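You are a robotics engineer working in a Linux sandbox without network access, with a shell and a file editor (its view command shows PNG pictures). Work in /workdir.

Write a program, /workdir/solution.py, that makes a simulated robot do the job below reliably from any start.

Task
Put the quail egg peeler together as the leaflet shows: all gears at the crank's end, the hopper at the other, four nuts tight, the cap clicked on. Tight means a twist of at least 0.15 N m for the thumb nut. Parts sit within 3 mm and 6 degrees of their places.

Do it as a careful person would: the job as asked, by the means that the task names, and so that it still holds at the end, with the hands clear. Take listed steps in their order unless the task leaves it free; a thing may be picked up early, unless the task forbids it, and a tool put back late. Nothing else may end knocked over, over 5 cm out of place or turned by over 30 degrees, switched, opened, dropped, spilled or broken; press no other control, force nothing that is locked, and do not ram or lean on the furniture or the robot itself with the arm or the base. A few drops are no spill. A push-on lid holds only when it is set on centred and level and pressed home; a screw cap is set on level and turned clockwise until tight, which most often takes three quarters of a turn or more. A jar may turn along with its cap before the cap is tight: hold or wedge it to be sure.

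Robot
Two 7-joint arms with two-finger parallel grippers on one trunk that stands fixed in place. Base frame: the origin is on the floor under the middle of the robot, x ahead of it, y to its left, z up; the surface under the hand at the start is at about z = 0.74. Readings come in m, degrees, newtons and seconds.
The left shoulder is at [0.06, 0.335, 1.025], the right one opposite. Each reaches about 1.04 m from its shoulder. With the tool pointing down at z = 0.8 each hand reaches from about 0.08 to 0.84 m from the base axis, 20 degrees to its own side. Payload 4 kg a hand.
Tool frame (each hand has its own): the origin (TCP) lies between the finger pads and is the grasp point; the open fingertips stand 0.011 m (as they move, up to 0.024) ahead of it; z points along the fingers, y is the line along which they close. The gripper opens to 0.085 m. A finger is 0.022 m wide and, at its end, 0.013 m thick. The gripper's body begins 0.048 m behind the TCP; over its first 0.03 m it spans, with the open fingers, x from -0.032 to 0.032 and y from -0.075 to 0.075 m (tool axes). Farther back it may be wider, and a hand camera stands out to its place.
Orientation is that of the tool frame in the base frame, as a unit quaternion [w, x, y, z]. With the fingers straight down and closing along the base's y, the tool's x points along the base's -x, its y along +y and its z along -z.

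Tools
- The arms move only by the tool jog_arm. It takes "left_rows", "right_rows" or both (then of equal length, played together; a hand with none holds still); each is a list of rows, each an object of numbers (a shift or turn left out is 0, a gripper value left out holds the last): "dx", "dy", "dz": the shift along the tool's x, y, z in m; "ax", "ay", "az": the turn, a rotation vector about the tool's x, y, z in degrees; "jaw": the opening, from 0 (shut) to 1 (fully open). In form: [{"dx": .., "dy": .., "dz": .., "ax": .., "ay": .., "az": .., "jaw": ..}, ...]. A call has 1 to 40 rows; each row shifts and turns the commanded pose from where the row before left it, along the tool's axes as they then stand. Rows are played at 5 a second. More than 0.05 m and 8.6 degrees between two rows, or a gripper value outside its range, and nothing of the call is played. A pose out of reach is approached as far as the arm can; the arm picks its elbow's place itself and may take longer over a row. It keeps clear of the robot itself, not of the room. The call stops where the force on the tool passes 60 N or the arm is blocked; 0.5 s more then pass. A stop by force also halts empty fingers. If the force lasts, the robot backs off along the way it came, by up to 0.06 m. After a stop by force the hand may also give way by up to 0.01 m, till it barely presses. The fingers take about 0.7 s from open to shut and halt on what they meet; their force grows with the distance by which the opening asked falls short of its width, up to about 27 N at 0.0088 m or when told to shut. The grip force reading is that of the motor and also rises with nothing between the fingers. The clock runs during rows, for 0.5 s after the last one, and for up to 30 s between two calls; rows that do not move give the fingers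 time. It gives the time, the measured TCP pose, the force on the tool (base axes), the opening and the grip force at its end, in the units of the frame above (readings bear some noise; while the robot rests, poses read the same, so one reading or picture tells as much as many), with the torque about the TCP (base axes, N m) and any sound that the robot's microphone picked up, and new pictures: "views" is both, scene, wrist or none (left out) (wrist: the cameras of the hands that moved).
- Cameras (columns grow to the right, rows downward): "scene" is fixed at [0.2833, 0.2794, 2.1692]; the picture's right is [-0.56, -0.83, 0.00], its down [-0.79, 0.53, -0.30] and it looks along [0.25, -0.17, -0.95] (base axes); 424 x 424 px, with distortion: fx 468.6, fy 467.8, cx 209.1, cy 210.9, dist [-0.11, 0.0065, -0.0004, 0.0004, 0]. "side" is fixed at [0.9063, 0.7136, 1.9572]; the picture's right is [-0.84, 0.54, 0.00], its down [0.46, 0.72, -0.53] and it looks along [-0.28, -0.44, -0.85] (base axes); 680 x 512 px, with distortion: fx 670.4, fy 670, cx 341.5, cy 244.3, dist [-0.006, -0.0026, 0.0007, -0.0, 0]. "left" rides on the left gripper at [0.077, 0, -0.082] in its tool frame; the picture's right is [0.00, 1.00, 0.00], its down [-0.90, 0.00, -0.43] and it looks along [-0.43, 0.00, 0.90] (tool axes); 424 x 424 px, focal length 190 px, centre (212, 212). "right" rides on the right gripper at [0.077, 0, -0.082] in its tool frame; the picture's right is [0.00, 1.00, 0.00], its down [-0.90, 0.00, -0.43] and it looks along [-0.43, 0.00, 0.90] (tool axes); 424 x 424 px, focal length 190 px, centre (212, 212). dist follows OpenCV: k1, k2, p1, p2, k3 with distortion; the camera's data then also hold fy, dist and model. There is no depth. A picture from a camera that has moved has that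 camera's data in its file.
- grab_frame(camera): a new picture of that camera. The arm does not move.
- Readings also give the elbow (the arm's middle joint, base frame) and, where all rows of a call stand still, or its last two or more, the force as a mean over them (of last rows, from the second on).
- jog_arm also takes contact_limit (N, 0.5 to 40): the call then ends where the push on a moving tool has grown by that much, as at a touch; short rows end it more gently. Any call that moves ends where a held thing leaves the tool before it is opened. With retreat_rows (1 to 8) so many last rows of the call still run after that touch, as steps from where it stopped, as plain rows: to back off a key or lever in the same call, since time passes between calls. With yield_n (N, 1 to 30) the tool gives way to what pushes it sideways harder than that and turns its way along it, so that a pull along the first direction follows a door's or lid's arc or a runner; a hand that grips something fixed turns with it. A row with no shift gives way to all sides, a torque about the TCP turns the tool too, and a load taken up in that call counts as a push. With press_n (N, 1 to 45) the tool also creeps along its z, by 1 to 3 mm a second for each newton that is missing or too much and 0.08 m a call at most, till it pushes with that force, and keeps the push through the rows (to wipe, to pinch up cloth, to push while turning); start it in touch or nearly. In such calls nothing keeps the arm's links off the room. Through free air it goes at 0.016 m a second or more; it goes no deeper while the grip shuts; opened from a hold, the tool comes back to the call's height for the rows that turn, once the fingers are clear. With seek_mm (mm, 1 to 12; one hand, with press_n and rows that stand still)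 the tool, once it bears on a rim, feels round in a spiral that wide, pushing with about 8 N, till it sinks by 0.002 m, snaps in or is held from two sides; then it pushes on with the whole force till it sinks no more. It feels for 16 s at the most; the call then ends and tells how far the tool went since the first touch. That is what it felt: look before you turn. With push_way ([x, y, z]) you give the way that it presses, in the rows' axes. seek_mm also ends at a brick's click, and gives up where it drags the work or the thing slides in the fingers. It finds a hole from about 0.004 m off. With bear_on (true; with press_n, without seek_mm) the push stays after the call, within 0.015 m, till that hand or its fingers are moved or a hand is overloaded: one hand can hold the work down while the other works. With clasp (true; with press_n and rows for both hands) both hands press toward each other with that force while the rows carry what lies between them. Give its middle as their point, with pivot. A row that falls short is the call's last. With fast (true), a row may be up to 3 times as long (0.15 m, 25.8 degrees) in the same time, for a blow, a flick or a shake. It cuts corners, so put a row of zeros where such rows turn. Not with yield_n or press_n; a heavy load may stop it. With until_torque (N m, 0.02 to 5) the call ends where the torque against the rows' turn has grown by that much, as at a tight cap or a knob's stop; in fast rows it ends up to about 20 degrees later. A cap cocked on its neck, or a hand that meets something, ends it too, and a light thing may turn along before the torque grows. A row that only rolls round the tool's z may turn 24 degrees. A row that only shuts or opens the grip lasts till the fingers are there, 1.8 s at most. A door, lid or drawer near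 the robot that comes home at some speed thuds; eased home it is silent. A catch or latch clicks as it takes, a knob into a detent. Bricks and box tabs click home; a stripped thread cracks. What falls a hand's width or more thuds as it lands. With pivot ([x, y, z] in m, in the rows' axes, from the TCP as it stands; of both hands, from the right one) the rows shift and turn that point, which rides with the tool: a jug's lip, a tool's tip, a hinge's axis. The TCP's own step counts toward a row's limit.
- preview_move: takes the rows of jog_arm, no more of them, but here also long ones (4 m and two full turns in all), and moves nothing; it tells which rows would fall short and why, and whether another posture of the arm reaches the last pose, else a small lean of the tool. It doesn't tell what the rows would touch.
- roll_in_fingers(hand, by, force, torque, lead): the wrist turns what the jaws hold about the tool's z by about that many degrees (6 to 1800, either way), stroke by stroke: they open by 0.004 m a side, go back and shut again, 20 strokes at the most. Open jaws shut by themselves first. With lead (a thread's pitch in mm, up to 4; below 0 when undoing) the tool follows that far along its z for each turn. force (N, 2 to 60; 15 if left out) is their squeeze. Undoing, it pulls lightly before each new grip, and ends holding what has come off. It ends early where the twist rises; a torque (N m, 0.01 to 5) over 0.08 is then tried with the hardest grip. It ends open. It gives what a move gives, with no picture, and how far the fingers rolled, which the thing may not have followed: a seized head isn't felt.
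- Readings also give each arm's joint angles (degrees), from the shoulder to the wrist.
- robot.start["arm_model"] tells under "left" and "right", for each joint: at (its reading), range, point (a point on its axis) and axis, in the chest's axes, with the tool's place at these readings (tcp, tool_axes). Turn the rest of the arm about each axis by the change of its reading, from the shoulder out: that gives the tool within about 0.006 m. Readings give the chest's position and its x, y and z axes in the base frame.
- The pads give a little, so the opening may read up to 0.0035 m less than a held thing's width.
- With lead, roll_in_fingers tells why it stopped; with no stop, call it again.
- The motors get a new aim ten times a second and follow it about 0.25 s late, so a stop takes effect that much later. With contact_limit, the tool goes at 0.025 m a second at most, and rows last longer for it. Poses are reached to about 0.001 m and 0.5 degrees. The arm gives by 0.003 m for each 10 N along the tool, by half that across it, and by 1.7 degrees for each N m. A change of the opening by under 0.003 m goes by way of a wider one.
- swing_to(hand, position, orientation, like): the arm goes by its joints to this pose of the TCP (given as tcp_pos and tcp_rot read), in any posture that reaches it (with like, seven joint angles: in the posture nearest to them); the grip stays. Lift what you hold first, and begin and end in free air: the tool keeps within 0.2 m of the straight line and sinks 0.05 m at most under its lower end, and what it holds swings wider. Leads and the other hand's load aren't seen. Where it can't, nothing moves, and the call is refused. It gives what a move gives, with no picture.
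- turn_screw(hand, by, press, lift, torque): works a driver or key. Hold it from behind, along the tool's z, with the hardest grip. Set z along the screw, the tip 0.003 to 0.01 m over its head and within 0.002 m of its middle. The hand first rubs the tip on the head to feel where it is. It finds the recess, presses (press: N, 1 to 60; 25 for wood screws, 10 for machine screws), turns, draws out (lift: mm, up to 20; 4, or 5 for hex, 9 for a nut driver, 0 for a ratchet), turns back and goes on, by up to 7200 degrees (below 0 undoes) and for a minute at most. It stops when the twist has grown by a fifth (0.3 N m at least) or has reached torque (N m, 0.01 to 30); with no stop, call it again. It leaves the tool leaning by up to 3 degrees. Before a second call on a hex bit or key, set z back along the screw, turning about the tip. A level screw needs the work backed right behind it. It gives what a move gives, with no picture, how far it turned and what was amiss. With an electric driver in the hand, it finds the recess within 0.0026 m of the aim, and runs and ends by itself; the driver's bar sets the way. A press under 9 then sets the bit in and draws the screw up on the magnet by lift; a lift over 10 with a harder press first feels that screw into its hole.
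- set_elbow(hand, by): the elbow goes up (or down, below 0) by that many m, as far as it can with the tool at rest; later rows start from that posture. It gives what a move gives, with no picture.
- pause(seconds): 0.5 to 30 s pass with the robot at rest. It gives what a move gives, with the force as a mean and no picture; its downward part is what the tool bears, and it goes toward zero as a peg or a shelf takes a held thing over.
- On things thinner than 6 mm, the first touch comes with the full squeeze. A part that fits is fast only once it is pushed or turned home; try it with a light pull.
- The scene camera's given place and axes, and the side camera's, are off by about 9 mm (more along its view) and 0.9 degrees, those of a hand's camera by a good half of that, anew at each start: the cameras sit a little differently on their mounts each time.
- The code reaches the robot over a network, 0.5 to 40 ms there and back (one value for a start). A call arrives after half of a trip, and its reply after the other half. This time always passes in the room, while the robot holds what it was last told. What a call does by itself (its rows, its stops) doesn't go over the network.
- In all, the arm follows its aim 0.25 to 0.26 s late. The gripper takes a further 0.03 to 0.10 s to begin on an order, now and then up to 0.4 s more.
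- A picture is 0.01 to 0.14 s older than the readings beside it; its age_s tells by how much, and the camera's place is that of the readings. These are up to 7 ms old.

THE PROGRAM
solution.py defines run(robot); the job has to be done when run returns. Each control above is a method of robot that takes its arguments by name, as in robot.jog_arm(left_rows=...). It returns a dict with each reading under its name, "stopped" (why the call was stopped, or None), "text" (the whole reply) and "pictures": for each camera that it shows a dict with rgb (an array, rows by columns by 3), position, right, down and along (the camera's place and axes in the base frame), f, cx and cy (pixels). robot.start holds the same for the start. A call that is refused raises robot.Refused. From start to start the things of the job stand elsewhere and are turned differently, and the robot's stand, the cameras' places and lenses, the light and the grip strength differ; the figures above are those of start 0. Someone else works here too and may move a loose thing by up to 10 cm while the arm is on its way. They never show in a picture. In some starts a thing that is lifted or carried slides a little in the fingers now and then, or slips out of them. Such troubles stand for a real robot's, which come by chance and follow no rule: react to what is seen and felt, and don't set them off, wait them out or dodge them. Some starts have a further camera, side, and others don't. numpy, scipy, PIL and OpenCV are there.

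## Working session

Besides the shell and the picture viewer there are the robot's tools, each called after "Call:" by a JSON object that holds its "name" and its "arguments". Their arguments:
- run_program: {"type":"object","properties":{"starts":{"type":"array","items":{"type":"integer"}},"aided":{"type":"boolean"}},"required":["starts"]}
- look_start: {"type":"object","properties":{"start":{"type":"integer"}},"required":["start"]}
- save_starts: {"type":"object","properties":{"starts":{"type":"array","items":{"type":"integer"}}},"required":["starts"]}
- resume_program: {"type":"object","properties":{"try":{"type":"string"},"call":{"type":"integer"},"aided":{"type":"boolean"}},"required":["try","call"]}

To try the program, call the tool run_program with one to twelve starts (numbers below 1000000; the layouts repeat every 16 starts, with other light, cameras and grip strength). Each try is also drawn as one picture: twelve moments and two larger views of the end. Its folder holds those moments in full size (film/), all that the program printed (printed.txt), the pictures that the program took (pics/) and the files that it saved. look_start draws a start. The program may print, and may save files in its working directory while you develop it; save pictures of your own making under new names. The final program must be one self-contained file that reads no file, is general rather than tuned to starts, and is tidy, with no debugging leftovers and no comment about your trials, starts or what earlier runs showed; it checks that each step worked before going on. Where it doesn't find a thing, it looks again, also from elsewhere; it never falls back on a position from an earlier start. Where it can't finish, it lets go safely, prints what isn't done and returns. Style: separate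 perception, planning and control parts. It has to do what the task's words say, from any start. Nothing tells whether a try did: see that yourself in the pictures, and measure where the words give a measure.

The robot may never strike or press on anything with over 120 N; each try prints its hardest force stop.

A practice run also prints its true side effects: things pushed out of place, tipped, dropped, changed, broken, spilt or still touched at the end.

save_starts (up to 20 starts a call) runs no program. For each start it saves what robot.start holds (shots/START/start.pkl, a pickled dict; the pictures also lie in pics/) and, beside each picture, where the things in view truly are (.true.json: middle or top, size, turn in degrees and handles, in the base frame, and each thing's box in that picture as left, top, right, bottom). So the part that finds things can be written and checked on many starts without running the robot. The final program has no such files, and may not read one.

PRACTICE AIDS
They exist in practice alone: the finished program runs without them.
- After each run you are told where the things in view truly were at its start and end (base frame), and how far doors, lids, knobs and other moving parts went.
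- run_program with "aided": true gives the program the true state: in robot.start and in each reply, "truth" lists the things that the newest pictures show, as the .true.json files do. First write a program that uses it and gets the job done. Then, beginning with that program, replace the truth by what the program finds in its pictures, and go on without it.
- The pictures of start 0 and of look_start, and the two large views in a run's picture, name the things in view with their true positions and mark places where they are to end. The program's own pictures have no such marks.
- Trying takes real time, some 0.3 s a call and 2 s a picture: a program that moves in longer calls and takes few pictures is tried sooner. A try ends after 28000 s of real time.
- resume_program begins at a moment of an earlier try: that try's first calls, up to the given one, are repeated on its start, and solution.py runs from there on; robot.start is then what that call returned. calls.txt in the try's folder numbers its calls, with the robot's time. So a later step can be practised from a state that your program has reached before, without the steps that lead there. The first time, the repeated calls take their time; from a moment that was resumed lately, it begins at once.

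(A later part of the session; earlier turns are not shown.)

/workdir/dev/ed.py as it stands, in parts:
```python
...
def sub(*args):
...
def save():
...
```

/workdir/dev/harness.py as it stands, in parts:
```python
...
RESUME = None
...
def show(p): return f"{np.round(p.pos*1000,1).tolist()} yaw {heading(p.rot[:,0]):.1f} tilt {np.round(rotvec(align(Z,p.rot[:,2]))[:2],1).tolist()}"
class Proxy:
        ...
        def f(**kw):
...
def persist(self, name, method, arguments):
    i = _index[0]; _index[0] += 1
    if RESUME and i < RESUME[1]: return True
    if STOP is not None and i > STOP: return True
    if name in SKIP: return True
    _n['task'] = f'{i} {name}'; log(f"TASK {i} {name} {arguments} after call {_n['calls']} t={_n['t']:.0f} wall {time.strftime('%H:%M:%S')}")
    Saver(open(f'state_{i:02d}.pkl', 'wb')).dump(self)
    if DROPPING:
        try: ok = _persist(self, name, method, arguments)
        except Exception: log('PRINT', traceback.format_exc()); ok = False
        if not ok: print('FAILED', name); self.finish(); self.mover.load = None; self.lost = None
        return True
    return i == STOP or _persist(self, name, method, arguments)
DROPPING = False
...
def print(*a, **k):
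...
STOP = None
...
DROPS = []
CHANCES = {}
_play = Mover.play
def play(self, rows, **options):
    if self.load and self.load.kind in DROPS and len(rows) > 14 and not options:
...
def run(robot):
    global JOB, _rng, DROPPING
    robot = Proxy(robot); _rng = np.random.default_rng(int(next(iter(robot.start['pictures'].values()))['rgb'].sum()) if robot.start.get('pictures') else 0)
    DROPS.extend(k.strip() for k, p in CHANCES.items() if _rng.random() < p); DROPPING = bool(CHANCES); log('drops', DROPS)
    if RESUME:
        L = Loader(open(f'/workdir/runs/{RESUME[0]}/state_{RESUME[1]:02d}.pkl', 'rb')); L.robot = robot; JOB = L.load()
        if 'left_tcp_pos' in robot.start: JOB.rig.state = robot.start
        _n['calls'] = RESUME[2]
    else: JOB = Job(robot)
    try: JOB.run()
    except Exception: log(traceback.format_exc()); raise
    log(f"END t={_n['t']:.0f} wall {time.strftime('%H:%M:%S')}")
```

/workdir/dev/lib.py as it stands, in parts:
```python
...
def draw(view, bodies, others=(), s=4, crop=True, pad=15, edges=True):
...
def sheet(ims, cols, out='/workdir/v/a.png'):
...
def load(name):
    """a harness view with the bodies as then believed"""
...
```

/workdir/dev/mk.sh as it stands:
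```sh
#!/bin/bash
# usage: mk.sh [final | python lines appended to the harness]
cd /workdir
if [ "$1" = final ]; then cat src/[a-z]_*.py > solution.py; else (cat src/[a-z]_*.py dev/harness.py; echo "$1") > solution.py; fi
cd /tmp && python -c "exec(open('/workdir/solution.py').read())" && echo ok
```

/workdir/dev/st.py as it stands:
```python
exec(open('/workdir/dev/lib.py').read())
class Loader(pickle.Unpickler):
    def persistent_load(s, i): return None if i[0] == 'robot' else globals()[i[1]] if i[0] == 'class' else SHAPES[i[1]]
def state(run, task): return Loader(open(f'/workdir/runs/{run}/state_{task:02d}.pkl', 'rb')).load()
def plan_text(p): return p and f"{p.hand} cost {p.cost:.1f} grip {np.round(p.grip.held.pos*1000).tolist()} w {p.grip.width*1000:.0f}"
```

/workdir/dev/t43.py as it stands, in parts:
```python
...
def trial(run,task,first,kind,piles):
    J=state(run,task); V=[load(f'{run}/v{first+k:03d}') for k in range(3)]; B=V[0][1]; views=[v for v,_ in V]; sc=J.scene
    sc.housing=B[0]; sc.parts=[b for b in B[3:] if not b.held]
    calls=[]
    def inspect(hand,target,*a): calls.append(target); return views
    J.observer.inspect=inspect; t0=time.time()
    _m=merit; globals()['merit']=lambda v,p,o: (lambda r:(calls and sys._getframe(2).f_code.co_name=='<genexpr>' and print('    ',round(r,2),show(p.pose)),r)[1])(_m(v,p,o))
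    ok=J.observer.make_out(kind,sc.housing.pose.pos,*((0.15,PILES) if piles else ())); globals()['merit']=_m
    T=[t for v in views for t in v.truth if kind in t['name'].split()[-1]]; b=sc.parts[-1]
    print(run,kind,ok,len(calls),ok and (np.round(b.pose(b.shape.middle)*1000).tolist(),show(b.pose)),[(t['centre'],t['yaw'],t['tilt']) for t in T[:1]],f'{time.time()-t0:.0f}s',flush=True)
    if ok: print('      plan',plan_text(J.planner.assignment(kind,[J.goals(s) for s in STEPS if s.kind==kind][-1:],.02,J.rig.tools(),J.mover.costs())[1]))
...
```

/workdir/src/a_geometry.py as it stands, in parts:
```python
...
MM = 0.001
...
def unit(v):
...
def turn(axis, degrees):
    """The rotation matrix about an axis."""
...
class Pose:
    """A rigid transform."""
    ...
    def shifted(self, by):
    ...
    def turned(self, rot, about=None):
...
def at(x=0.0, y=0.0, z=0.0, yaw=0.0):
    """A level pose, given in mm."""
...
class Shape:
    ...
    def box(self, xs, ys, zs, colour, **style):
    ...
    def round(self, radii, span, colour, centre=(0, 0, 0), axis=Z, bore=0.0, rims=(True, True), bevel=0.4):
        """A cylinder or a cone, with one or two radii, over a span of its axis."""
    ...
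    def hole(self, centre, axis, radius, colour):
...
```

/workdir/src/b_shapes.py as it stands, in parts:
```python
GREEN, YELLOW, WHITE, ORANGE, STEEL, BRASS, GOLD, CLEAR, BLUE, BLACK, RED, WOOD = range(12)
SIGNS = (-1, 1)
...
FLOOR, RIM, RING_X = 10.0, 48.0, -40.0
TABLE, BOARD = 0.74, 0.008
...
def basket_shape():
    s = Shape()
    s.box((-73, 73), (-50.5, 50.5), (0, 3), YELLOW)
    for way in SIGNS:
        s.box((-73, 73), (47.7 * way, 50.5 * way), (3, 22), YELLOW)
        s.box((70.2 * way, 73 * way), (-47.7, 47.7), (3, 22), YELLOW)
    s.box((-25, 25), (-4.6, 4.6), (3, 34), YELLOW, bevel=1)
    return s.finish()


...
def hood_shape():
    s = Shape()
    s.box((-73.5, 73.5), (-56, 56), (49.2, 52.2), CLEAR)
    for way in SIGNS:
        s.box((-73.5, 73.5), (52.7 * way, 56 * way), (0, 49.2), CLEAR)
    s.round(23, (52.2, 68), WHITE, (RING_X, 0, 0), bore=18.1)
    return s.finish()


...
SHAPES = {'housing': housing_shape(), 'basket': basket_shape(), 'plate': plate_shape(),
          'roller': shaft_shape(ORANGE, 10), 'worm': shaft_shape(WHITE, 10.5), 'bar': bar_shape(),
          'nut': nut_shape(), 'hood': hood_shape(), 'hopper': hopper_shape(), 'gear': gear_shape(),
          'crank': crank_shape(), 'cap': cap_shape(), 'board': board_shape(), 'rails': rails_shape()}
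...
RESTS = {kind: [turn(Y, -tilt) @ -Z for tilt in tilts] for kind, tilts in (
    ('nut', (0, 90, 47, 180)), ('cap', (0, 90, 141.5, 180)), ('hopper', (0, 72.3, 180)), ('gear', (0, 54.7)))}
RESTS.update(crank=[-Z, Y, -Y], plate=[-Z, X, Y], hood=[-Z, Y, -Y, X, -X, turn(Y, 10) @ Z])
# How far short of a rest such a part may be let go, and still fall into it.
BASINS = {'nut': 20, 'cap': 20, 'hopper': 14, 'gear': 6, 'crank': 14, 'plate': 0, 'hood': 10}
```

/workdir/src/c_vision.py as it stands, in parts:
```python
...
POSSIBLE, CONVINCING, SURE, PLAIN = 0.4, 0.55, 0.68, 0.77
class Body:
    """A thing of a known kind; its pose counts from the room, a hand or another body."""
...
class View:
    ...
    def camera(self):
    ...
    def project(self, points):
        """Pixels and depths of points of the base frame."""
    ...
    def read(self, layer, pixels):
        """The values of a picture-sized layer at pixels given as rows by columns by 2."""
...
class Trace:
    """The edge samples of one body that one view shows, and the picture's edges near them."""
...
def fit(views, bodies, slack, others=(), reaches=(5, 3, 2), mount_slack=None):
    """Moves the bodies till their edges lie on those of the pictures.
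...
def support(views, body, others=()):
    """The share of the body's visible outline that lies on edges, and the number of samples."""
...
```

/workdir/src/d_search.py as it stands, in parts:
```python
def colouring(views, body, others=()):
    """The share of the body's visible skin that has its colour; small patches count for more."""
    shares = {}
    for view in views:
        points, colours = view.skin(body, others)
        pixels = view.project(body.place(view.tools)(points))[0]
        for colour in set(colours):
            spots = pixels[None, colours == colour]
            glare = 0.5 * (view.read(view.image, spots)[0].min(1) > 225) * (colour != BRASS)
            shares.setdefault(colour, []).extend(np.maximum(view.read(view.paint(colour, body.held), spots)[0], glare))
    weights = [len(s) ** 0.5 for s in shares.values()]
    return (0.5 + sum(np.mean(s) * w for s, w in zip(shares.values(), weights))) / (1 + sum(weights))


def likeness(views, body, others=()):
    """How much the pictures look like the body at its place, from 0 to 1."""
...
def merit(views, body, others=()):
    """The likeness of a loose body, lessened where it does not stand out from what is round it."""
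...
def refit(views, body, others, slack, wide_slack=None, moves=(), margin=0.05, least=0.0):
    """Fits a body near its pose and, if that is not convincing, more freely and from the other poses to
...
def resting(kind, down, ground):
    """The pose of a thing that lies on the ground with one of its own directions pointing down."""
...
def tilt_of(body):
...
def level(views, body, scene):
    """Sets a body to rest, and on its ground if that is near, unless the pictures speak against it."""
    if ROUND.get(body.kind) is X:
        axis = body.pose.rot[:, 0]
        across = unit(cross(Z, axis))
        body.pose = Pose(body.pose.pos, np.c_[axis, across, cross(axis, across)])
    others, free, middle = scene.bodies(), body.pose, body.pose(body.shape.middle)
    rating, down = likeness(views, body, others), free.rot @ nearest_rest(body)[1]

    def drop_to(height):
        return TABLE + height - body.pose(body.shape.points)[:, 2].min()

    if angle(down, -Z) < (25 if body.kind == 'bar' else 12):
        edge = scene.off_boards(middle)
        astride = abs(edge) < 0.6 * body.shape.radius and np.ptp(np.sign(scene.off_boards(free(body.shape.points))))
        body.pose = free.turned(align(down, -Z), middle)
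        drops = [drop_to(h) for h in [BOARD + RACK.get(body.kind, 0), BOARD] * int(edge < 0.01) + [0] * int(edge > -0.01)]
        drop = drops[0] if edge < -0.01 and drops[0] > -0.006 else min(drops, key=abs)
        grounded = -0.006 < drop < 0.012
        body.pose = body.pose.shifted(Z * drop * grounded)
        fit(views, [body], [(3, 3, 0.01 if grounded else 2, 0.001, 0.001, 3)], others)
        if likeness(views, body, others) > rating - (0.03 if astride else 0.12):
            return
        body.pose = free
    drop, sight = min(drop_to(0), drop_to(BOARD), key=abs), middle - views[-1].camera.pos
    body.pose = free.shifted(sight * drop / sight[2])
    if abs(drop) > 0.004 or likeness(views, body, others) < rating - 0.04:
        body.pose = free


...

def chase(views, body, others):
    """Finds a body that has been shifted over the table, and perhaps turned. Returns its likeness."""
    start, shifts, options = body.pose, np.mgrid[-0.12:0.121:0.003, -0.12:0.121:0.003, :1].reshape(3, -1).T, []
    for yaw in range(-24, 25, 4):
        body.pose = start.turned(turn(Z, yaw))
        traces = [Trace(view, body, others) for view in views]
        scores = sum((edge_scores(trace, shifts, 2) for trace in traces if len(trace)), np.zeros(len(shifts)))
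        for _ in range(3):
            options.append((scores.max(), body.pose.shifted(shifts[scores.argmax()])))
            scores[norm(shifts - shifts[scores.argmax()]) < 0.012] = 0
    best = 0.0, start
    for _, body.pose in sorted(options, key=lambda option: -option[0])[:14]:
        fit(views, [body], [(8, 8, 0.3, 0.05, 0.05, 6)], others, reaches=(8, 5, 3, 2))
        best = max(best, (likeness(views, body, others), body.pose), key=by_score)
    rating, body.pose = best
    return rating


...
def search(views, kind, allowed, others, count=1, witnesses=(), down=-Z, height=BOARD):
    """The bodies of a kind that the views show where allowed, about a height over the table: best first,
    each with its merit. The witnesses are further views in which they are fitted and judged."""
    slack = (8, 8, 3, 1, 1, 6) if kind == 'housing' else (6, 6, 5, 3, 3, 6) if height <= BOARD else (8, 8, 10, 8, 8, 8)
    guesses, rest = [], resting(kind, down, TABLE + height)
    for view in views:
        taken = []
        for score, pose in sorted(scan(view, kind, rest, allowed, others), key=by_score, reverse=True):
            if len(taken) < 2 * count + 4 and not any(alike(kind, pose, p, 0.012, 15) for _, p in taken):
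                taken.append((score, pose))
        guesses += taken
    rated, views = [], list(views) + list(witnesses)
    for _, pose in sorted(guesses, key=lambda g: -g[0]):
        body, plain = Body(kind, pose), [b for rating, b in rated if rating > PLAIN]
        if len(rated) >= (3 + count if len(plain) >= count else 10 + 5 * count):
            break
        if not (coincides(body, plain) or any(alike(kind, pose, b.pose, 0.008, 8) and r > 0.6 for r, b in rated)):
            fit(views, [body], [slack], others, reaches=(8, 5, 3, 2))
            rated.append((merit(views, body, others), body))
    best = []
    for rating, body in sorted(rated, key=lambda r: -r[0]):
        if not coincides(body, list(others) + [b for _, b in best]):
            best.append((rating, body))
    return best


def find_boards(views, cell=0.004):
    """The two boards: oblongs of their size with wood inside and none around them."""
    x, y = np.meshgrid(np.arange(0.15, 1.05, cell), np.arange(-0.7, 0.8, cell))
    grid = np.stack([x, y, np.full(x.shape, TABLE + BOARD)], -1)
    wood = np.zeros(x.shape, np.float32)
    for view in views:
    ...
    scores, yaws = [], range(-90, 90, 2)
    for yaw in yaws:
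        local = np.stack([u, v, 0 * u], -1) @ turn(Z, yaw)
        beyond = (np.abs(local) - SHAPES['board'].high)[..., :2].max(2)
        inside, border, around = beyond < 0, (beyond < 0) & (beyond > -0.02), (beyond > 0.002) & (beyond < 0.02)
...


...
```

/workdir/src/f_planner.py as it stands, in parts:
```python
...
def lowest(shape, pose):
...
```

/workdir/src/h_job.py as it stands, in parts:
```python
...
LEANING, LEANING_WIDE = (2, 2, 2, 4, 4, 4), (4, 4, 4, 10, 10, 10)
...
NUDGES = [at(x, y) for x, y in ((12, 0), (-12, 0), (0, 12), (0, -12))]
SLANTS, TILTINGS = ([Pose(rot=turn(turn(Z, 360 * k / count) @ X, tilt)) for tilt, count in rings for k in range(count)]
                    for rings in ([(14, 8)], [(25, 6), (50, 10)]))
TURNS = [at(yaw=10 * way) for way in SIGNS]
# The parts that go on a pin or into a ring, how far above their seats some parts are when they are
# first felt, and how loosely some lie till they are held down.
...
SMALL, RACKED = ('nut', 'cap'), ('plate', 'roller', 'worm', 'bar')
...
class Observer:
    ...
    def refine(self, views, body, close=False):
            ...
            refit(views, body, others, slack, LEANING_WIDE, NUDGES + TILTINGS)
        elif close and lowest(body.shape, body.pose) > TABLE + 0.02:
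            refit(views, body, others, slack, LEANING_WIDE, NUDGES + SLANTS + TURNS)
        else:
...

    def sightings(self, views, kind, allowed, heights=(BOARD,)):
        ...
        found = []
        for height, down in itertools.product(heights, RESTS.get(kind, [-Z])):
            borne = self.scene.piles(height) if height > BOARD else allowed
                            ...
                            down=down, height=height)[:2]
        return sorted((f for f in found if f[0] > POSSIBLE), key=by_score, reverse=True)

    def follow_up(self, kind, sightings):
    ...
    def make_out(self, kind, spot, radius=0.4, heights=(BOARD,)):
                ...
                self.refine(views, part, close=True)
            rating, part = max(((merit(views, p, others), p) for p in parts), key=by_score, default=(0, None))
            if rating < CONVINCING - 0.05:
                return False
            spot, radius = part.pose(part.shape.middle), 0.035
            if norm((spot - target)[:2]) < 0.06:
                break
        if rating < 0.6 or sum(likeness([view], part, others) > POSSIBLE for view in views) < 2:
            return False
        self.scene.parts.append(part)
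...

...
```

View /workdir/v/a.png

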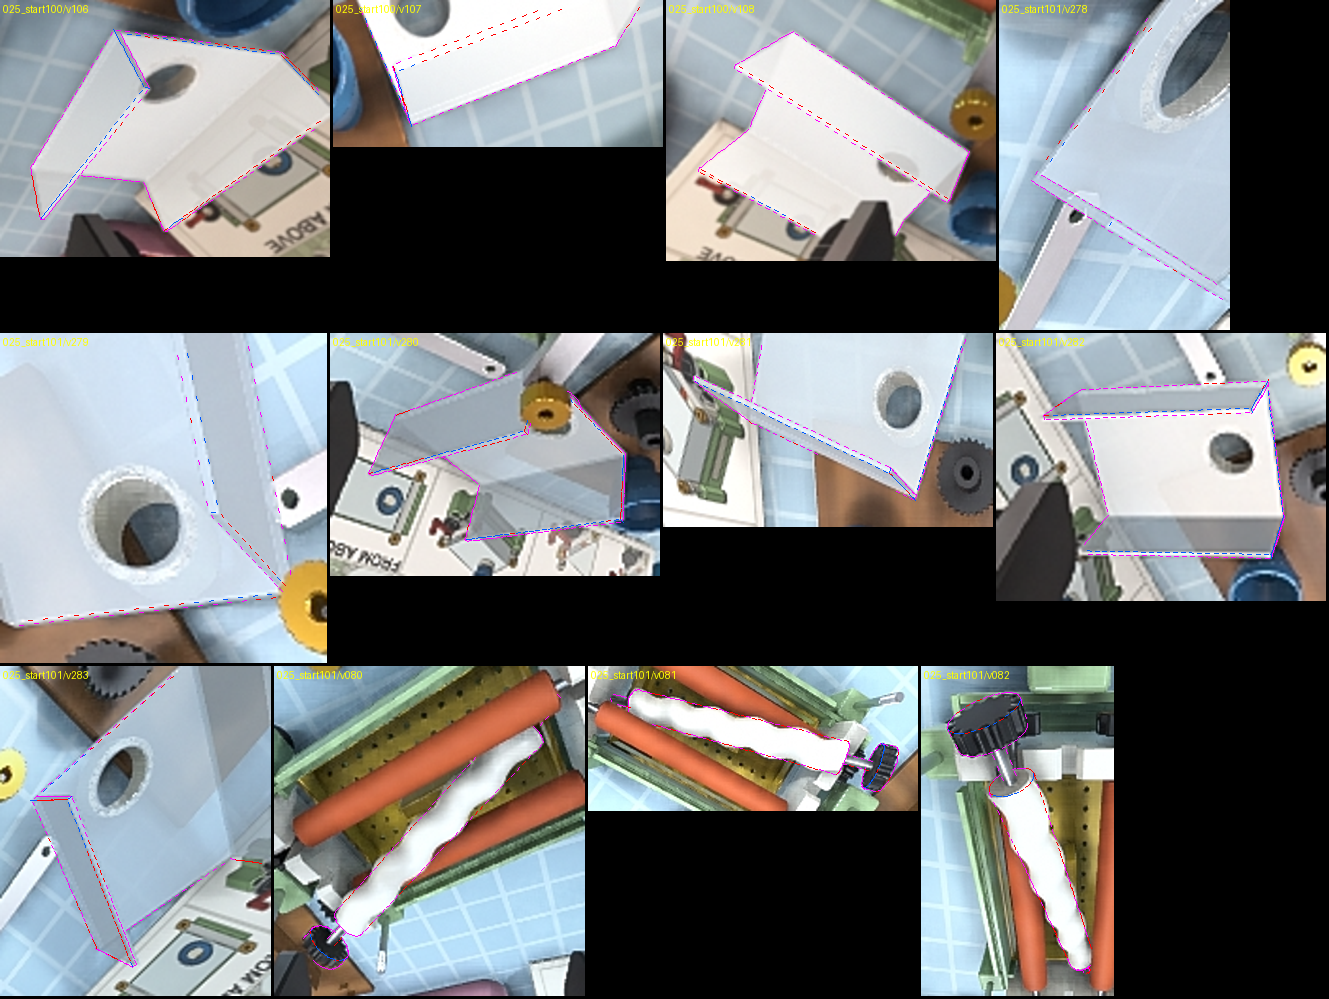

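```bash
cd /workdir; cat > dev/t45.py <<'EOF'
exec(open('/workdir/dev/st.py').read())
ims=[]
def P(pos,yaw,t): 
    R=Rotation.from_rotvec([*t,0],degrees=True).as_matrix(); return Pose(np.array(pos)*MM,R)
for run,first,kind,pose in (('025_start103',189,'cap',P([676.13,-91.27,774.09],0,[-12.67,9.69])),('025_start103',189,'cap',P([668.97,-96.21,785.66],0,[-29.75,84.94])),('025_start101',380,'cap',P([475.38,166.87,802.73],0,[28.27,-85.45])),('025_start101',380,'cap',P([558.61,83.99,876.84],0,[140.3,18.37]))):
    V=[load(f'{run}/v{first+k:03d}') for k in range(3)]; B=[b for b in V[0][1] if not b.held]; views=[v for v,_ in V]; b=Body(kind,pose)
    print(round(merit(views,b,B),2),[round(float(likeness([v],b,B)),2) for v in views],[round(float(support([v],b,B)[1])) for v in views],[round(Trace(v,b,B).share,2) for v in views])
    for v in views:
        c=v.project(b.pose(b.shape.middle))[0].astype(int).clip(35,388); ims.append(draw(v,[b],B,s=3.2,crop=(c[0]-35,c[1]-35,c[0]+35,c[1]+35)))
sheet(ims,6)
EOF
OMP_NUM_THREADS=1 python dev/t45.py
```

```text
0.79 [0.0, 0.0, 0.79] [0, 0, 17] [np.float64(0.0), np.float64(0.0), np.float64(0.4)]
0.7 [0.0, 0.0, 0.7] [0, 0, 11] [np.float64(0.0), np.float64(0.0), np.float64(0.19)]
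0.54 [0.0, 0.54, 0.0] [0, 8, 0] [np.float64(0.0), np.float64(0.15), np.float64(0.0)]
0.64 [0.63, 0.55, 0.0] [30, 17, 0] [np.float64(0.83), np.float64(0.39), np.float64(0.0)]
```

View /workdir/v/a.png

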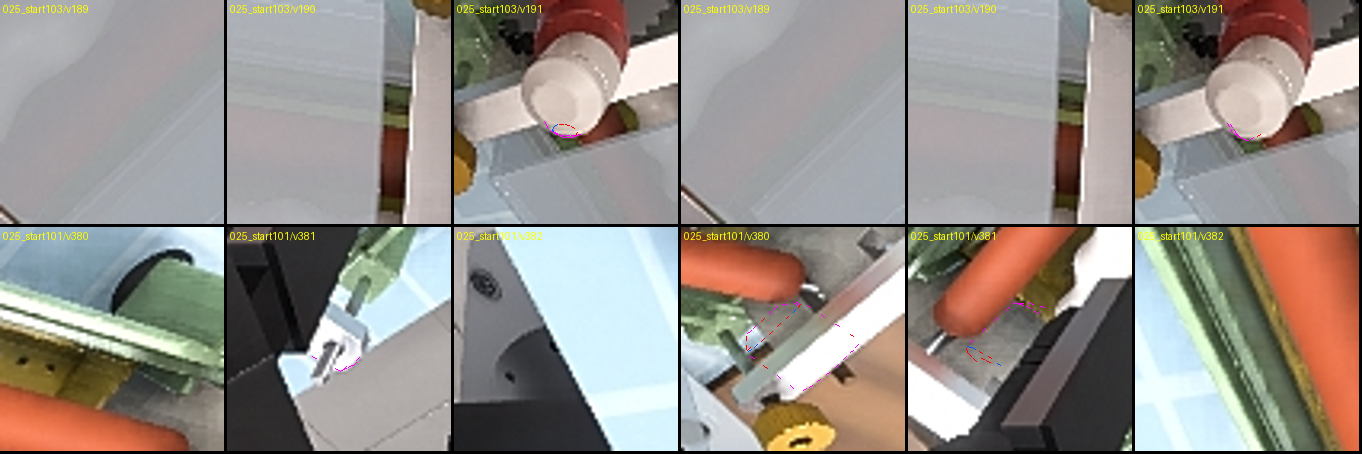

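```bash
cd /workdir; cat > /tmp/e4.py <<'EOF'
exec(open('/workdir/dev/ed.py').read())
sub("""    s.round(23, (52.2, 68), WHITE, (RING_X, 0, 0), bore=18.1)
""", """    s.hole((RING_X, 0, 49.2), -Z, 18.1, CLEAR)
    s.round(23, (52.2, 68), WHITE, (RING_X, 0, 0), bore=18.1)
""")
sub("""    s.box((-73.5, 73.5), (-56, 56), (49.2, 52.2), CLEAR)
    for way in SIGNS:
        s.box((-73.5, 73.5), (52.7 * way, 56 * way), (0, 49.2), CLEAR)
    s.hole""", """    for way in SIGNS:
        s.box((-73.5, 73.5), (52.7 * way, 56 * way), (0, 49.2), CLEAR)
    s.box((-73.5, 73.5), (-56, 56), (49.2, 52.2), CLEAR)
    s.hole""")
sub("""    return (0.5 + sum(np.mean(s) * w for s, w in zip(shares.values(), weights))) / (1 + sum(weights))
""", """    unseen = 0.7 if body.kind == 'hood' and tilt_of(body) > 150 else 0.5  # only its ring has a colour
    return (unseen + sum(np.mean(s) * w for s, w in zip(shares.values(), weights))) / (1 + sum(weights))
""")
sub("""# How far short of a rest""", """# The same for all the ways in which parts may lie; the long ones may have an end up on something.
LIES = {**RESTS, **dict.fromkeys(('roller', 'worm', 'bar'), [turn(Y, slant) @ -Z for slant in (0, 13, -13)])}
# How far short of a rest""")
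sub("itertools.product(heights, RESTS.get(kind, [-Z]))", "itertools.product(heights, LIES.get(kind, [-Z]))")
sub("rating - (0.03 if astride else 0.12)", "rating - (0.12 if grounded and not astride else 0.03)")
sub("""        return sorted((f for f in found if f[0] > POSSIBLE), key=by_score, reverse=True)
""", """        return sorted((f for f in found if f[0] > POSSIBLE and allowed(f[1].pose(f[1].shape.middle))), key=by_score, reverse=True)
""")
sub("""            rating, part = max(((merit(views, p, others), p) for p in parts), key=by_score, default=(0, None))
            if rating < CONVINCING - 0.05:
                return False
""", """            rated = [(merit(views, p, others), sum(likeness([v], p, others) > POSSIBLE for v in views) > 1, p) for p in parts]
            rating, agreed, part = max(rated, key=lambda r: r[0] + 0.1 * r[1], default=(0, False, None))
            if rating < CONVINCING:
                return False
""")
sub("""        if rating < 0.6 or sum(likeness([view], part, others) > POSSIBLE for view in views) < 2:
""", """        if rating < (SURE if max(heights) > BOARD else 0.6) or not agreed:
""")
sub("NUDGES + SLANTS + TURNS)", "NUDGES + SLANTS)")
sub("TURNS = [at(yaw=10 * way) for way in SIGNS]\n", "")
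save()
EOF
python /tmp/e4.py; sed -i "s/=='<genexpr>'/=='make_out'/; s/_getframe(2).f_code.co_name=='make_out'/_getframe(2).f_code.co_name in ('make_out','<listcomp>')/" dev/t43.py
export OMP_NUM_THREADS=1; (timeout 550 python dev/t43.py 101:7:80:worm:1 100:24:181:gear:1  > /tmp/o1 2>&1 &  (timeout 550 python dev/t43.py 100:22:106:hood:0 101:22:278:hood:0 101:22:281:hood:0 ) > /tmp/o2 2>&1; wait); cat /tmp/o1 /tmp/o2
```

```text
saved
     0.59 [576.08, 48.59, 804.26] yaw -61.80 tilt [0.0, 0.0]
     0.58 [565.31, 57.11, 825.97] yaw -60.75 tilt [0.0, 0.0]
     0.51 [559.46, 60.46, 831.62] yaw -55.91 tilt [9.95, 6.73]
     0.64 [568.58, 58.97, 810.78] yaw -64.67 tilt [-13.81, -6.54]
025_start101 worm False 1 False [([0.568, 0.062, 0.807], -66.0, 100)] 96s
     0.82 [620.64, -7.64, 807.02] yaw -0.55 tilt [-7.26, -24.71]
     0.52 [617.84, -42.69, 793.84] yaw 0.51 tilt [13.35, 5.69]
     0.58 [639.92, -42.01, 804.22] yaw 149.36 tilt [21.27, -64.26]
     0.44 [676.19, 11.32, 775.87] yaw -152.09 tilt [26.14, -48.05]
025_start100 gear True 1 ([611.0, -5.0, 829.0], '[620.64, -7.64, 807.02] yaw -0.55 tilt [-7.26, -24.71]') [([0.61, -0.005, 0.83], -110.0, 27)] 51s
      plan left cost 2.4 grip [2.0, 1.0, 57.0] w 20
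     0.67 [779.88, 121.23, 804.17] yaw -85.29 tilt [-169.43, -13.95]
     0.67 [779.88, 121.23, 804.17] yaw -85.29 tilt [-169.43, -13.95]
025_start100 hood True 2 ([779.0, 127.0, 771.0], '[779.88, 121.23, 804.17] yaw -85.29 tilt [-169.43, -13.95]') [([0.779, 0.126, 0.77], -85.0, 170)] 88s
      plan None
025_start101 hood False 1 False [([0.74, 0.23, 0.775], -16.0, 169)] 52s
     0.43 [831.92, 30.67, 813.5] yaw 88.12 tilt [-89.99, 1.5]
     0.54 [838.2, -332.48, 802.31] yaw 89.97 tilt [0.21, -88.18]
     0.4 [773.76, 411.69, 808.85] yaw 86.86 tilt [4.35, 86.24]
     0.47 [815.54, 19.56, 805.21] yaw -165.61 tilt [-87.18, -22.37]
025_start101 hood False 1 False [([0.74, 0.23, 0.775], -16.0, 169)] 55s
```

```bash
cd /workdir; cat > /tmp/e5.py <<'EOF'
exec(open('/workdir/dev/ed.py').read())
sub('''def chase(views, body, others):
    """Finds a body that has been shifted over the table, and perhaps turned. Returns its likeness."""
''','''def chase(views, body, others, yaws=range(-24, 25, 4), slack=(8, 8, 0.3, 0.05, 0.05, 6)):
    """Finds, by its edges, a body that has been shifted over the table and perhaps turned. Returns its likeness."""
''')
sub("""    for yaw in range(-24, 25, 4):
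        body.pose = start.turned(turn(Z, yaw))
""", """    for yaw in yaws:
        body.pose = start.turned(turn(Z, yaw), start(body.shape.middle))
""")
sub("fit(views, [body], [(8, 8, 0.3, 0.05, 0.05, 6)], others, reaches=(8, 5, 3, 2))", "fit(views, [body], [slack], others, reaches=(8, 5, 3, 2))")
save()
EOF
python /tmp/e5.py
cat > dev/t46.py <<'EOF'
exec(open('/workdir/dev/st.py').read())
for a in sys.argv[1:]:
    run,first=a.split(':'); first=int(first)
    V=[load(f'025_start{run}/v{first+k:03d}') for k in range(3)]; B=[b for b in V[0][1] if not b.held]; views=[v for v,_ in V]
    v=views[1]; ray=v.camera.rot@unit([0,-.3,1]); target=v.camera.pos+ray*(TABLE-v.camera.pos[2])/ray[2]; print(a,np.round(target*1000))
    for down in RESTS['hood']:
        t0=time.time(); p=resting('hood',down,TABLE+.004); b=Body('hood',p.shifted((target-p(SHAPES['hood'].middle))*[1,1,0]))
        r=chase(views,b,B,range(0,360,5),(6,6,5,3,3,6)); print('  ',np.round(down,1),round(r,2),round(merit(views,b,B),2),np.round(b.pose(b.shape.middle)*1000),show(b.pose),f'{time.time()-t0:.0f}s',flush=True)
EOF
export OMP_NUM_THREADS=1; (timeout 550 python dev/t46.py 101:278 100:106  > /tmp/o1 2>&1 &  (timeout 550 python dev/t46.py 101:281 ) > /tmp/o2 2>&1; wait); cat /tmp/o1 /tmp/o2
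```

```text
saved
101:278 [547. 120. 740.]
   [-0. -0. -1.] 0.41 0.41 [553. 112. 781.] [553.44, 110.73, 747.13] yaw -81.56 tilt [-1.64, -1.51] 17s
   [0. 1. 0.] 0.38 0.38 [566.  89. 798.] [532.65, 87.6, 801.74] yaw -87.25 tilt [-4.47, 96.46] 20s
   [-0. -1. -0.] 0.43 0.43 [579.  79. 798.] [545.45, 75.14, 797.8] yaw 96.85 tilt [-10.7, 89.16] 17s
   [1. 0. 0.] 0.31 0.31 [558.  67. 820.] [591.06, 72.64, 821.68] yaw -23.22 tilt [15.51, -91.28] 20s
   [-1. -0. -0.] 0.34 0.34 [635.  19. 821.] [650.19, 48.87, 819.62] yaw 74.66 tilt [78.78, -40.26] 26s
   [0.2 0.  1. ] 0.61 0.61 [555. 100. 766.] [553.38, 99.45, 799.86] yaw -80.39 tilt [-57.98, 167.81] 20s
100:106 [616. 160. 740.]
   [-0. -0. -1.] 0.31 0.31 [577.  82. 778.] [579.6, 81.01, 744.03] yaw 102.44 tilt [-1.0, -3.79] 24s
   [0. 1. 0.] 0.5 0.5 [603.  87. 800.] [635.58, 94.62, 802.75] yaw 103.06 tilt [21.01, -91.71] 22s
   [-0. -1. -0.] 0.31 0.31 [607.  79. 797.] [573.49, 74.57, 800.23] yaw 98.28 tilt [-13.63, 93.84] 24s
   [1. 0. 0.] 0.33 0.3 [564.  93. 817.] [532.35, 81.91, 818.54] yaw 145.87 tilt [-31.3, 86.95] 24s
   [-1. -0. -0.] 0.33 0.33 [603.  64. 817.] [635.9, 70.64, 817.54] yaw -99.02 tilt [17.29, -89.52] 25s
   [0.2 0.  1. ] 0.57 0.57 [583.  64. 767.] [587.24, 64.42, 800.52] yaw -77.29 tilt [10.92, -173.16] 26s
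101:281 [608. 105. 740.]
   [-0. -0. -1.] 0.32 0.32 [584.  27. 771.] [582.47, 30.23, 737.51] yaw 117.46 tilt [5.24, 1.91] 11s
   [0. 1. 0.] 0.49 0.49 [542.  64. 803.] [575.06, 68.88, 807.66] yaw 98.59 tilt [13.96, -97.69] 12s
   [-0. -1. -0.] 0.5 0.5 [576.  68. 802.] [609.79, 74.14, 804.98] yaw -80.06 tilt [16.42, -93.81] 13s
   [1. 0. 0.] 0.51 0.45 [554.  22. 808.] [551.13, 55.63, 809.05] yaw 111.22 tilt [90.7, 8.23] 12s
   [-1. -0. -0.] 0.58 0.54 [543.  58. 835.] [509.13, 53.87, 833.43] yaw 137.60 tilt [-11.3, 86.09] 13s
   [0.2 0.  1. ] 0.53 0.53 [578.  32. 773.] [578.05, 35.88, 806.43] yaw 69.03 tilt [173.35, 7.26] 13s
```

```bash
cd /workdir; cat > /tmp/e6.py <<'EOF'
exec(open('/workdir/dev/ed.py').read())
sub('''def chase(views, body, others, yaws=range(-24, 25, 4), slack=(8, 8, 0.3, 0.05, 0.05, 6)):
    """Finds, by its edges, a body that has been shifted over the table and perhaps turned. Returns its likeness."""
''','''def chase(views, body, others):
    """Finds a body that has been shifted over the table, and perhaps turned. Returns its likeness."""
''')
sub("""    for yaw in yaws:
        body.pose = start.turned(turn(Z, yaw), start(body.shape.middle))
""","""    for yaw in range(-24, 25, 4):
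        body.pose = start.turned(turn(Z, yaw))
""")
sub("fit(views, [body], [slack], others, reaches=(8, 5, 3, 2))\n        best = max", "fit(views, [body], [(8, 8, 0.3, 0.05, 0.05, 6)], others, reaches=(8, 5, 3, 2))\n        best = max")
sub("unseen = 0.7 if", "unseen = 0.65 if")
save()
EOF
python /tmp/e6.py
cat > dev/t47.py <<'EOF'
exec(open('/workdir/dev/st.py').read())
V=[load(f'025_start101/v{80+k:03d}') for k in range(3)]; B=[b for b in V[0][1] if not b.held]; views=[v for v,_ in V]
p=Pose(np.array([568.58,58.97,810.78])*MM,Rotation.from_rotvec([-13.81,-6.54,0],degrees=True).as_matrix()@turn(Z,-64.67))
b=Body('worm',p); print(likeness(views,b,B))
for moves in (NUDGES,SLANTS,[at(z=8),at(z=-8)],[at(z=5),at(z=-5)],[Pose(p.rot[:,0]*d) for d in (.007,-.007)]):
    b.pose=p; print(round(refit(views,b,B,LEANING,LEANING_WIDE,moves),2),show(b.pose))
EOF
OMP_NUM_THREADS=1 python dev/t47.py
```

```text
saved
0.6358264447051657
0.69 [565.36, 66.93, 807.86] yaw -66.09 tilt [-18.21, -8.68]
0.63 [569.04, 59.02, 808.93] yaw -64.60 tilt [-12.35, -5.87]
0.69 [568.06, 62.13, 806.18] yaw -64.93 tilt [-12.32, -5.81]
0.63 [569.04, 59.02, 808.93] yaw -64.60 tilt [-12.35, -5.87]
0.83 [567.31, 64.34, 806.16] yaw -65.68 tilt [-15.18, -5.81]
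```

```bash
cd /workdir; cat > /tmp/e7.py <<'EOF'
exec(open('/workdir/dev/ed.py').read())
sub("""            refit(views, body, others, slack, LEANING_WIDE, NUDGES + SLANTS)
""", """            along = [Pose(axis * 0.007 * way) for axis in body.pose.rot.T for way in SIGNS]
            refit(views, body, others, slack, LEANING_WIDE, along + NUDGES + SLANTS)
""")
sub("elif close and lowest(body.shape, body.pose) > TABLE + 0.02:", "elif close and (lowest(body.shape, body.pose) > TABLE + 0.02 or body.kind in RACKED):")
sub("    if RESUME and i < RESUME[1]: return True\n", "    if RESUME and i < RESUME[-1 if len(RESUME) > 3 else 1]: return True\n")
sub("    global JOB, _rng, DROPPING\n", "    global JOB, _rng, DROPPING, RESUME, STOP\n    for t, (r, s) in TABLE_OF.items():\n        if abs(robot.start['time_s'] - t) < 1.5: RESUME, STOP = r, s\n")
sub("CHANCES = {}\n", "CHANCES = {}\nTABLE_OF = {}\n")
save()
EOF
python /tmp/e7.py; grep -E "^TASK (4|6|8|23|27) " runs/025_start{99,104,107,100,101,103}/log.txt | cut -c1-110
```

```text
saved
runs/025_start99/log.txt:TASK 4 fitting the plate (2,) after call 139 t=439 wall 23:50:20
runs/025_start99/log.txt:TASK 6 fitting the roller (4,) after call 434 t=1355 wall 00:17:27
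runs/025_start99/log.txt:TASK 8 fitting the bar (6,) after call 574 t=1794 wall 00:28:17
runs/025_start99/log.txt:TASK 23 fitting the hopper (13,) after call 917 t=2711 wall 00:46:40
runs/025_start99/log.txt:TASK 27 checking the peeler () after call 1405 t=4319 wall 01:21:47
runs/025_start104/log.txt:TASK 4 fitting the plate (2,) after call 179 t=431 wall 23:50:30
runs/025_start104/log.txt:TASK 6 fitting the roller (4,) after call 298 t=889 wall 00:03:37
runs/025_start104/log.txt:TASK 8 fitting the bar (6,) after call 478 t=1373 wall 00:14:36
runs/025_start104/log.txt:TASK 23 fitting the hopper (13,) after call 755 t=1969 wall 00:29:30
runs/025_start104/log.txt:TASK 27 checking the peeler () after call 916 t=2391 wall 00:39:17
runs/025_start107/log.txt:TASK 4 fitting the plate (2,) after call 108 t=324 wall 23:47:55
runs/025_start107/log.txt:TASK 6 fitting the roller (4,) after call 174 t=448 wall 23:51:08
runs/025_start107/log.txt:TASK 8 fitting the bar (6,) after call 328 t=918 wall 00:02:58
runs/025_start107/log.txt:TASK 23 fitting the hopper (13,) after call 562 t=1472 wall 00:16:37
runs/025_start107/log.txt:TASK 27 checking the peeler () after call 690 t=1777 wall 00:24:55
runs/025_start100/log.txt:TASK 4 fitting the plate (2,) after call 127 t=389 wall 23:49:48
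runs/025_start100/log.txt:TASK 6 fitting the roller (4,) after call 162 t=453 wall 23:51:37
runs/025_start100/log.txt:TASK 8 fitting the bar (6,) after call 231 t=608 wall 23:55:42
runs/025_start100/log.txt:TASK 23 fitting the hopper (13,) after call 533 t=1468 wall 00:17:08
runs/025_start100/log.txt:TASK 27 checking the peeler () after call 768 t=2338 wall 00:38:35
runs/025_start101/log.txt:TASK 4 fitting the plate (2,) after call 130 t=401 wall 23:50:09
runs/025_start101/log.txt:TASK 6 fitting the roller (4,) after call 201 t=625 wall 23:56:34
runs/025_start101/log.txt:TASK 8 fitting the bar (6,) after call 370 t=1100 wall 00:08:16
runs/025_start101/log.txt:TASK 23 fitting the hopper (13,) after call 1221 t=3322 wall 01:05:33
runs/025_start101/log.txt:TASK 27 checking the peeler () after call 1552 t=4592 wall 01:41:54
runs/025_start103/log.txt:TASK 4 fitting the plate (2,) after call 107 t=288 wall 23:46:48
runs/025_start103/log.txt:TASK 6 fitting the roller (4,) after call 141 t=348 wall 23:48:37
runs/025_start103/log.txt:TASK 8 fitting the bar (6,) after call 176 t=403 wall 23:50:04
runs/025_start103/log.txt:TASK 23 fitting the hopper (13,) after call 511 t=1235 wall 00:09:56
runs/025_start103/log.txt:TASK 27 checking the peeler () after call 839 t=2369 wall 00:35:56
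```

```bash
cd /workdir; python - <<'EOF'
exec(open('/workdir/dev/ed.py').read())
sub("        _n['calls'] = RESUME[2]\n", "        _n['calls'] = RESUME[2]; JOB.lost = LOST.get(RESUME[0], JOB.lost); JOB.stale = False\n")
sub("TABLE_OF = {}\n", "TABLE_OF = {}\nLOST = {}\n")
save()
EOF
dev/mk.sh "TABLE_OF = {439: (('025_start99', 4, 139), 4), 431: (('025_start104', 4, 179), 4), 448: (('025_start107', 6, 174), 7), 1468: (('025_start100', 23, 533, 22), 22), 1100: (('025_start101', 8, 370, 7), 7)}
LOST = {'025_start100': ('hood', np.array([.66, .16, .9])), '025_start101': ('worm', np.array([.558, .069, .9]))}
TRIES = 3"
```

```text
saved
ok
```

Call:
{"name": "resume_program", "arguments": {"try": "025_start99", "call": 139, "aided": true}}

```text
start 99: the program ran to its end; ended at 2641 s after 685 calls; force stops 0; side effects: none; picture: runs/026_start99/film.png
truly, at the start (base frame, m): peeler housing middle [0.597, 0.089, 0.806], turned -90.0 degrees; shell basket middle [0.525, 0.422, 0.765], turned -88.0 degrees; bearing plate middle [0.72, -0.131, 0.781], turned -90.0 degrees; clamp bar middle [0.483, -0.193, 0.76], turned -90.0 degrees; bearing plate middle [0.72, -0.255, 0.781], turned -90.0 degrees; clamp bar middle [0.527, -0.193, 0.76], turned -90.0 degrees; rubber roller middle [0.573, -0.196, 0.766], turned -90.0 degrees; rubber roller middle [0.619, -0.196, 0.766], turned -90.0 degrees; feed worm middle [0.665, -0.196, 0.766], turned -90.0 degrees; peeler hood middle [0.663, 0.443, 0.782], turned 85.0 degrees; egg hopper middle [0.686, 0.296, 0.771], turned -88.0 degrees; crown gear middle [0.608, 0.266, 0.772], turned -24.0 degrees; crank middle [0.421, 0.37, 0.767], turned -37.0 degrees; thumb nut middle [0.423, -0.019, 0.747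], turned -145.0 degrees; thumb nut middle [0.387, -0.149, 0.747], turned 35.0 degrees; thumb nut middle [0.413, -0.202, 0.755], turned 6.0 degrees
truly, at the end (base frame, m): peeler housing middle [0.545, 0.074, 0.806], turned -90.0 degrees; shell basket middle [0.545, 0.089, 0.767], turned -90.0 degrees; bearing plate middle [0.545, 0.174, 0.783], turned -180.0 degrees; clamp bar middle [0.546, 0.003, 0.82], turned 180.0 degrees; bearing plate middle [0.546, 0.004, 0.783], turned -180.0 degrees; clamp bar middle [0.545, 0.174, 0.82], turned 0.0 degrees; rubber roller middle [0.573, 0.086, 0.798], turned -90.0 degrees; rubber roller middle [0.518, 0.084, 0.798], turned -90.0 degrees; feed worm middle [0.545, 0.085, 0.806], turned -89.0 degrees; peeler hood middle [0.544, 0.087, 0.822], turned -90.0 degrees; egg hopper middle [0.545, 0.127, 0.863], turned -106.0 degrees; crown gear middle [0.545, -0.035, 0.824], turned -74.0 degrees; crank middle [0.545, -0.06, 0.867], turned -90.0 degrees; thumb nut middle [0.613, 0.174, 0.831], turned -128.0 degrees; thumb nut middle [0.477, 0.004, 0.831], turned -30.0 degrees; thumb nut middle [0.477, 0.174, 0.831], turned -24.0 degrees
While fitting the plate: the fingers met something before they were round the plate.
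While fitting the gear: the fingers met something before they were round the gear.
While fitting the gear: the gear does not sit in its place.
The peeler is put together.
```

Call:
{"name": "resume_program", "arguments": {"try": "025_start107", "call": 174, "aided": true}}

```text
start 107: the program ran to its end; ended at 558 s after 33 calls; force stops 0; side effects: none; picture: runs/027_start107/film.png
truly, at the start (base frame, m): peeler housing middle [0.587, 0.127, 0.806], turned 158.0 degrees; shell basket middle [0.583, 0.476, 0.765], turned -90.0 degrees; bearing plate middle [0.77, -0.081, 0.781], turned -90.0 degrees; clamp bar middle [0.533, -0.143, 0.76], turned -90.0 degrees; bearing plate middle [0.77, -0.205, 0.781], turned -90.0 degrees; clamp bar middle [0.577, -0.143, 0.76], turned -90.0 degrees; rubber roller middle [0.623, -0.146, 0.766], turned -90.0 degrees; rubber roller middle [0.669, -0.146, 0.766], turned -90.0 degrees; feed worm middle [0.715, -0.146, 0.766], turned -90.0 degrees; peeler hood middle [0.725, 0.476, 0.782], turned -90.0 degrees; egg hopper middle [0.74, 0.345, 0.771], turned -90.0 degrees; crown gear middle [0.615, 0.33, 0.772], turned -162.0 degrees; crank middle [0.456, 0.485, 0.767], turned -179.0 degrees; thumb nut middle [0.451, -0.065, 0.749], turned -29.0 degrees; thumb nut middle [0.451, -0.129, 0.75], turned 140.0 degrees; thumb nut middle [0.485, -0.173, 0.755], turned -90.0 degrees
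truly, at the end (base frame, m): peeler housing middle [0.545, 0.108, 0.806], turned 157.0 degrees; shell basket middle [0.557, 0.102, 0.767], turned -23.0 degrees; bearing plate middle [0.483, 0.139, 0.802], turned -109.0 degrees; clamp bar middle [0.534, -0.143, 0.76], turned -90.0 degrees; bearing plate middle [0.771, -0.205, 0.781], turned -90.0 degrees; clamp bar middle [0.578, -0.143, 0.76], turned -90.0 degrees; rubber roller middle [0.625, -0.146, 0.766], turned -90.0 degrees; rubber roller middle [0.655, -0.117, 0.774], turned -91.0 degrees; feed worm middle [0.715, -0.146, 0.766], turned -90.0 degrees; peeler hood middle [0.725, 0.476, 0.782], turned -90.0 degrees; egg hopper middle [0.74, 0.345, 0.771], turned -90.0 degrees; crown gear middle [0.615, 0.33, 0.772], turned -162.0 degrees; crank middle [0.456, 0.485, 0.767], turned -179.0 degrees; thumb nut middle [0.451, -0.065, 0.749], turned -29.0 degrees; thumb nut middle [0.451, -0.128, 0.75], turned 141.0 degrees; thumb nut middle [0.486, -0.173, 0.755], turned -90.0 degrees
While finding the parts: the housing is not seen.
While finding the parts: the housing is not seen.
While finding the parts: the housing is not seen.
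Not done: finding the parts, bringing the housing within reach, fitting the basket, fitting the plate, fitting the roller, fitting the worm, fitting the bar, fitting the nut, running a nut down, tightening a nut, fitting the hood, fitting the hopper, fitting the gear, fitting the crank, fitting the cap, checking the peeler
```

```bash
ls -t /workdir/runs | head -3
```

```text
027_start107
026_start99
025_start101
```

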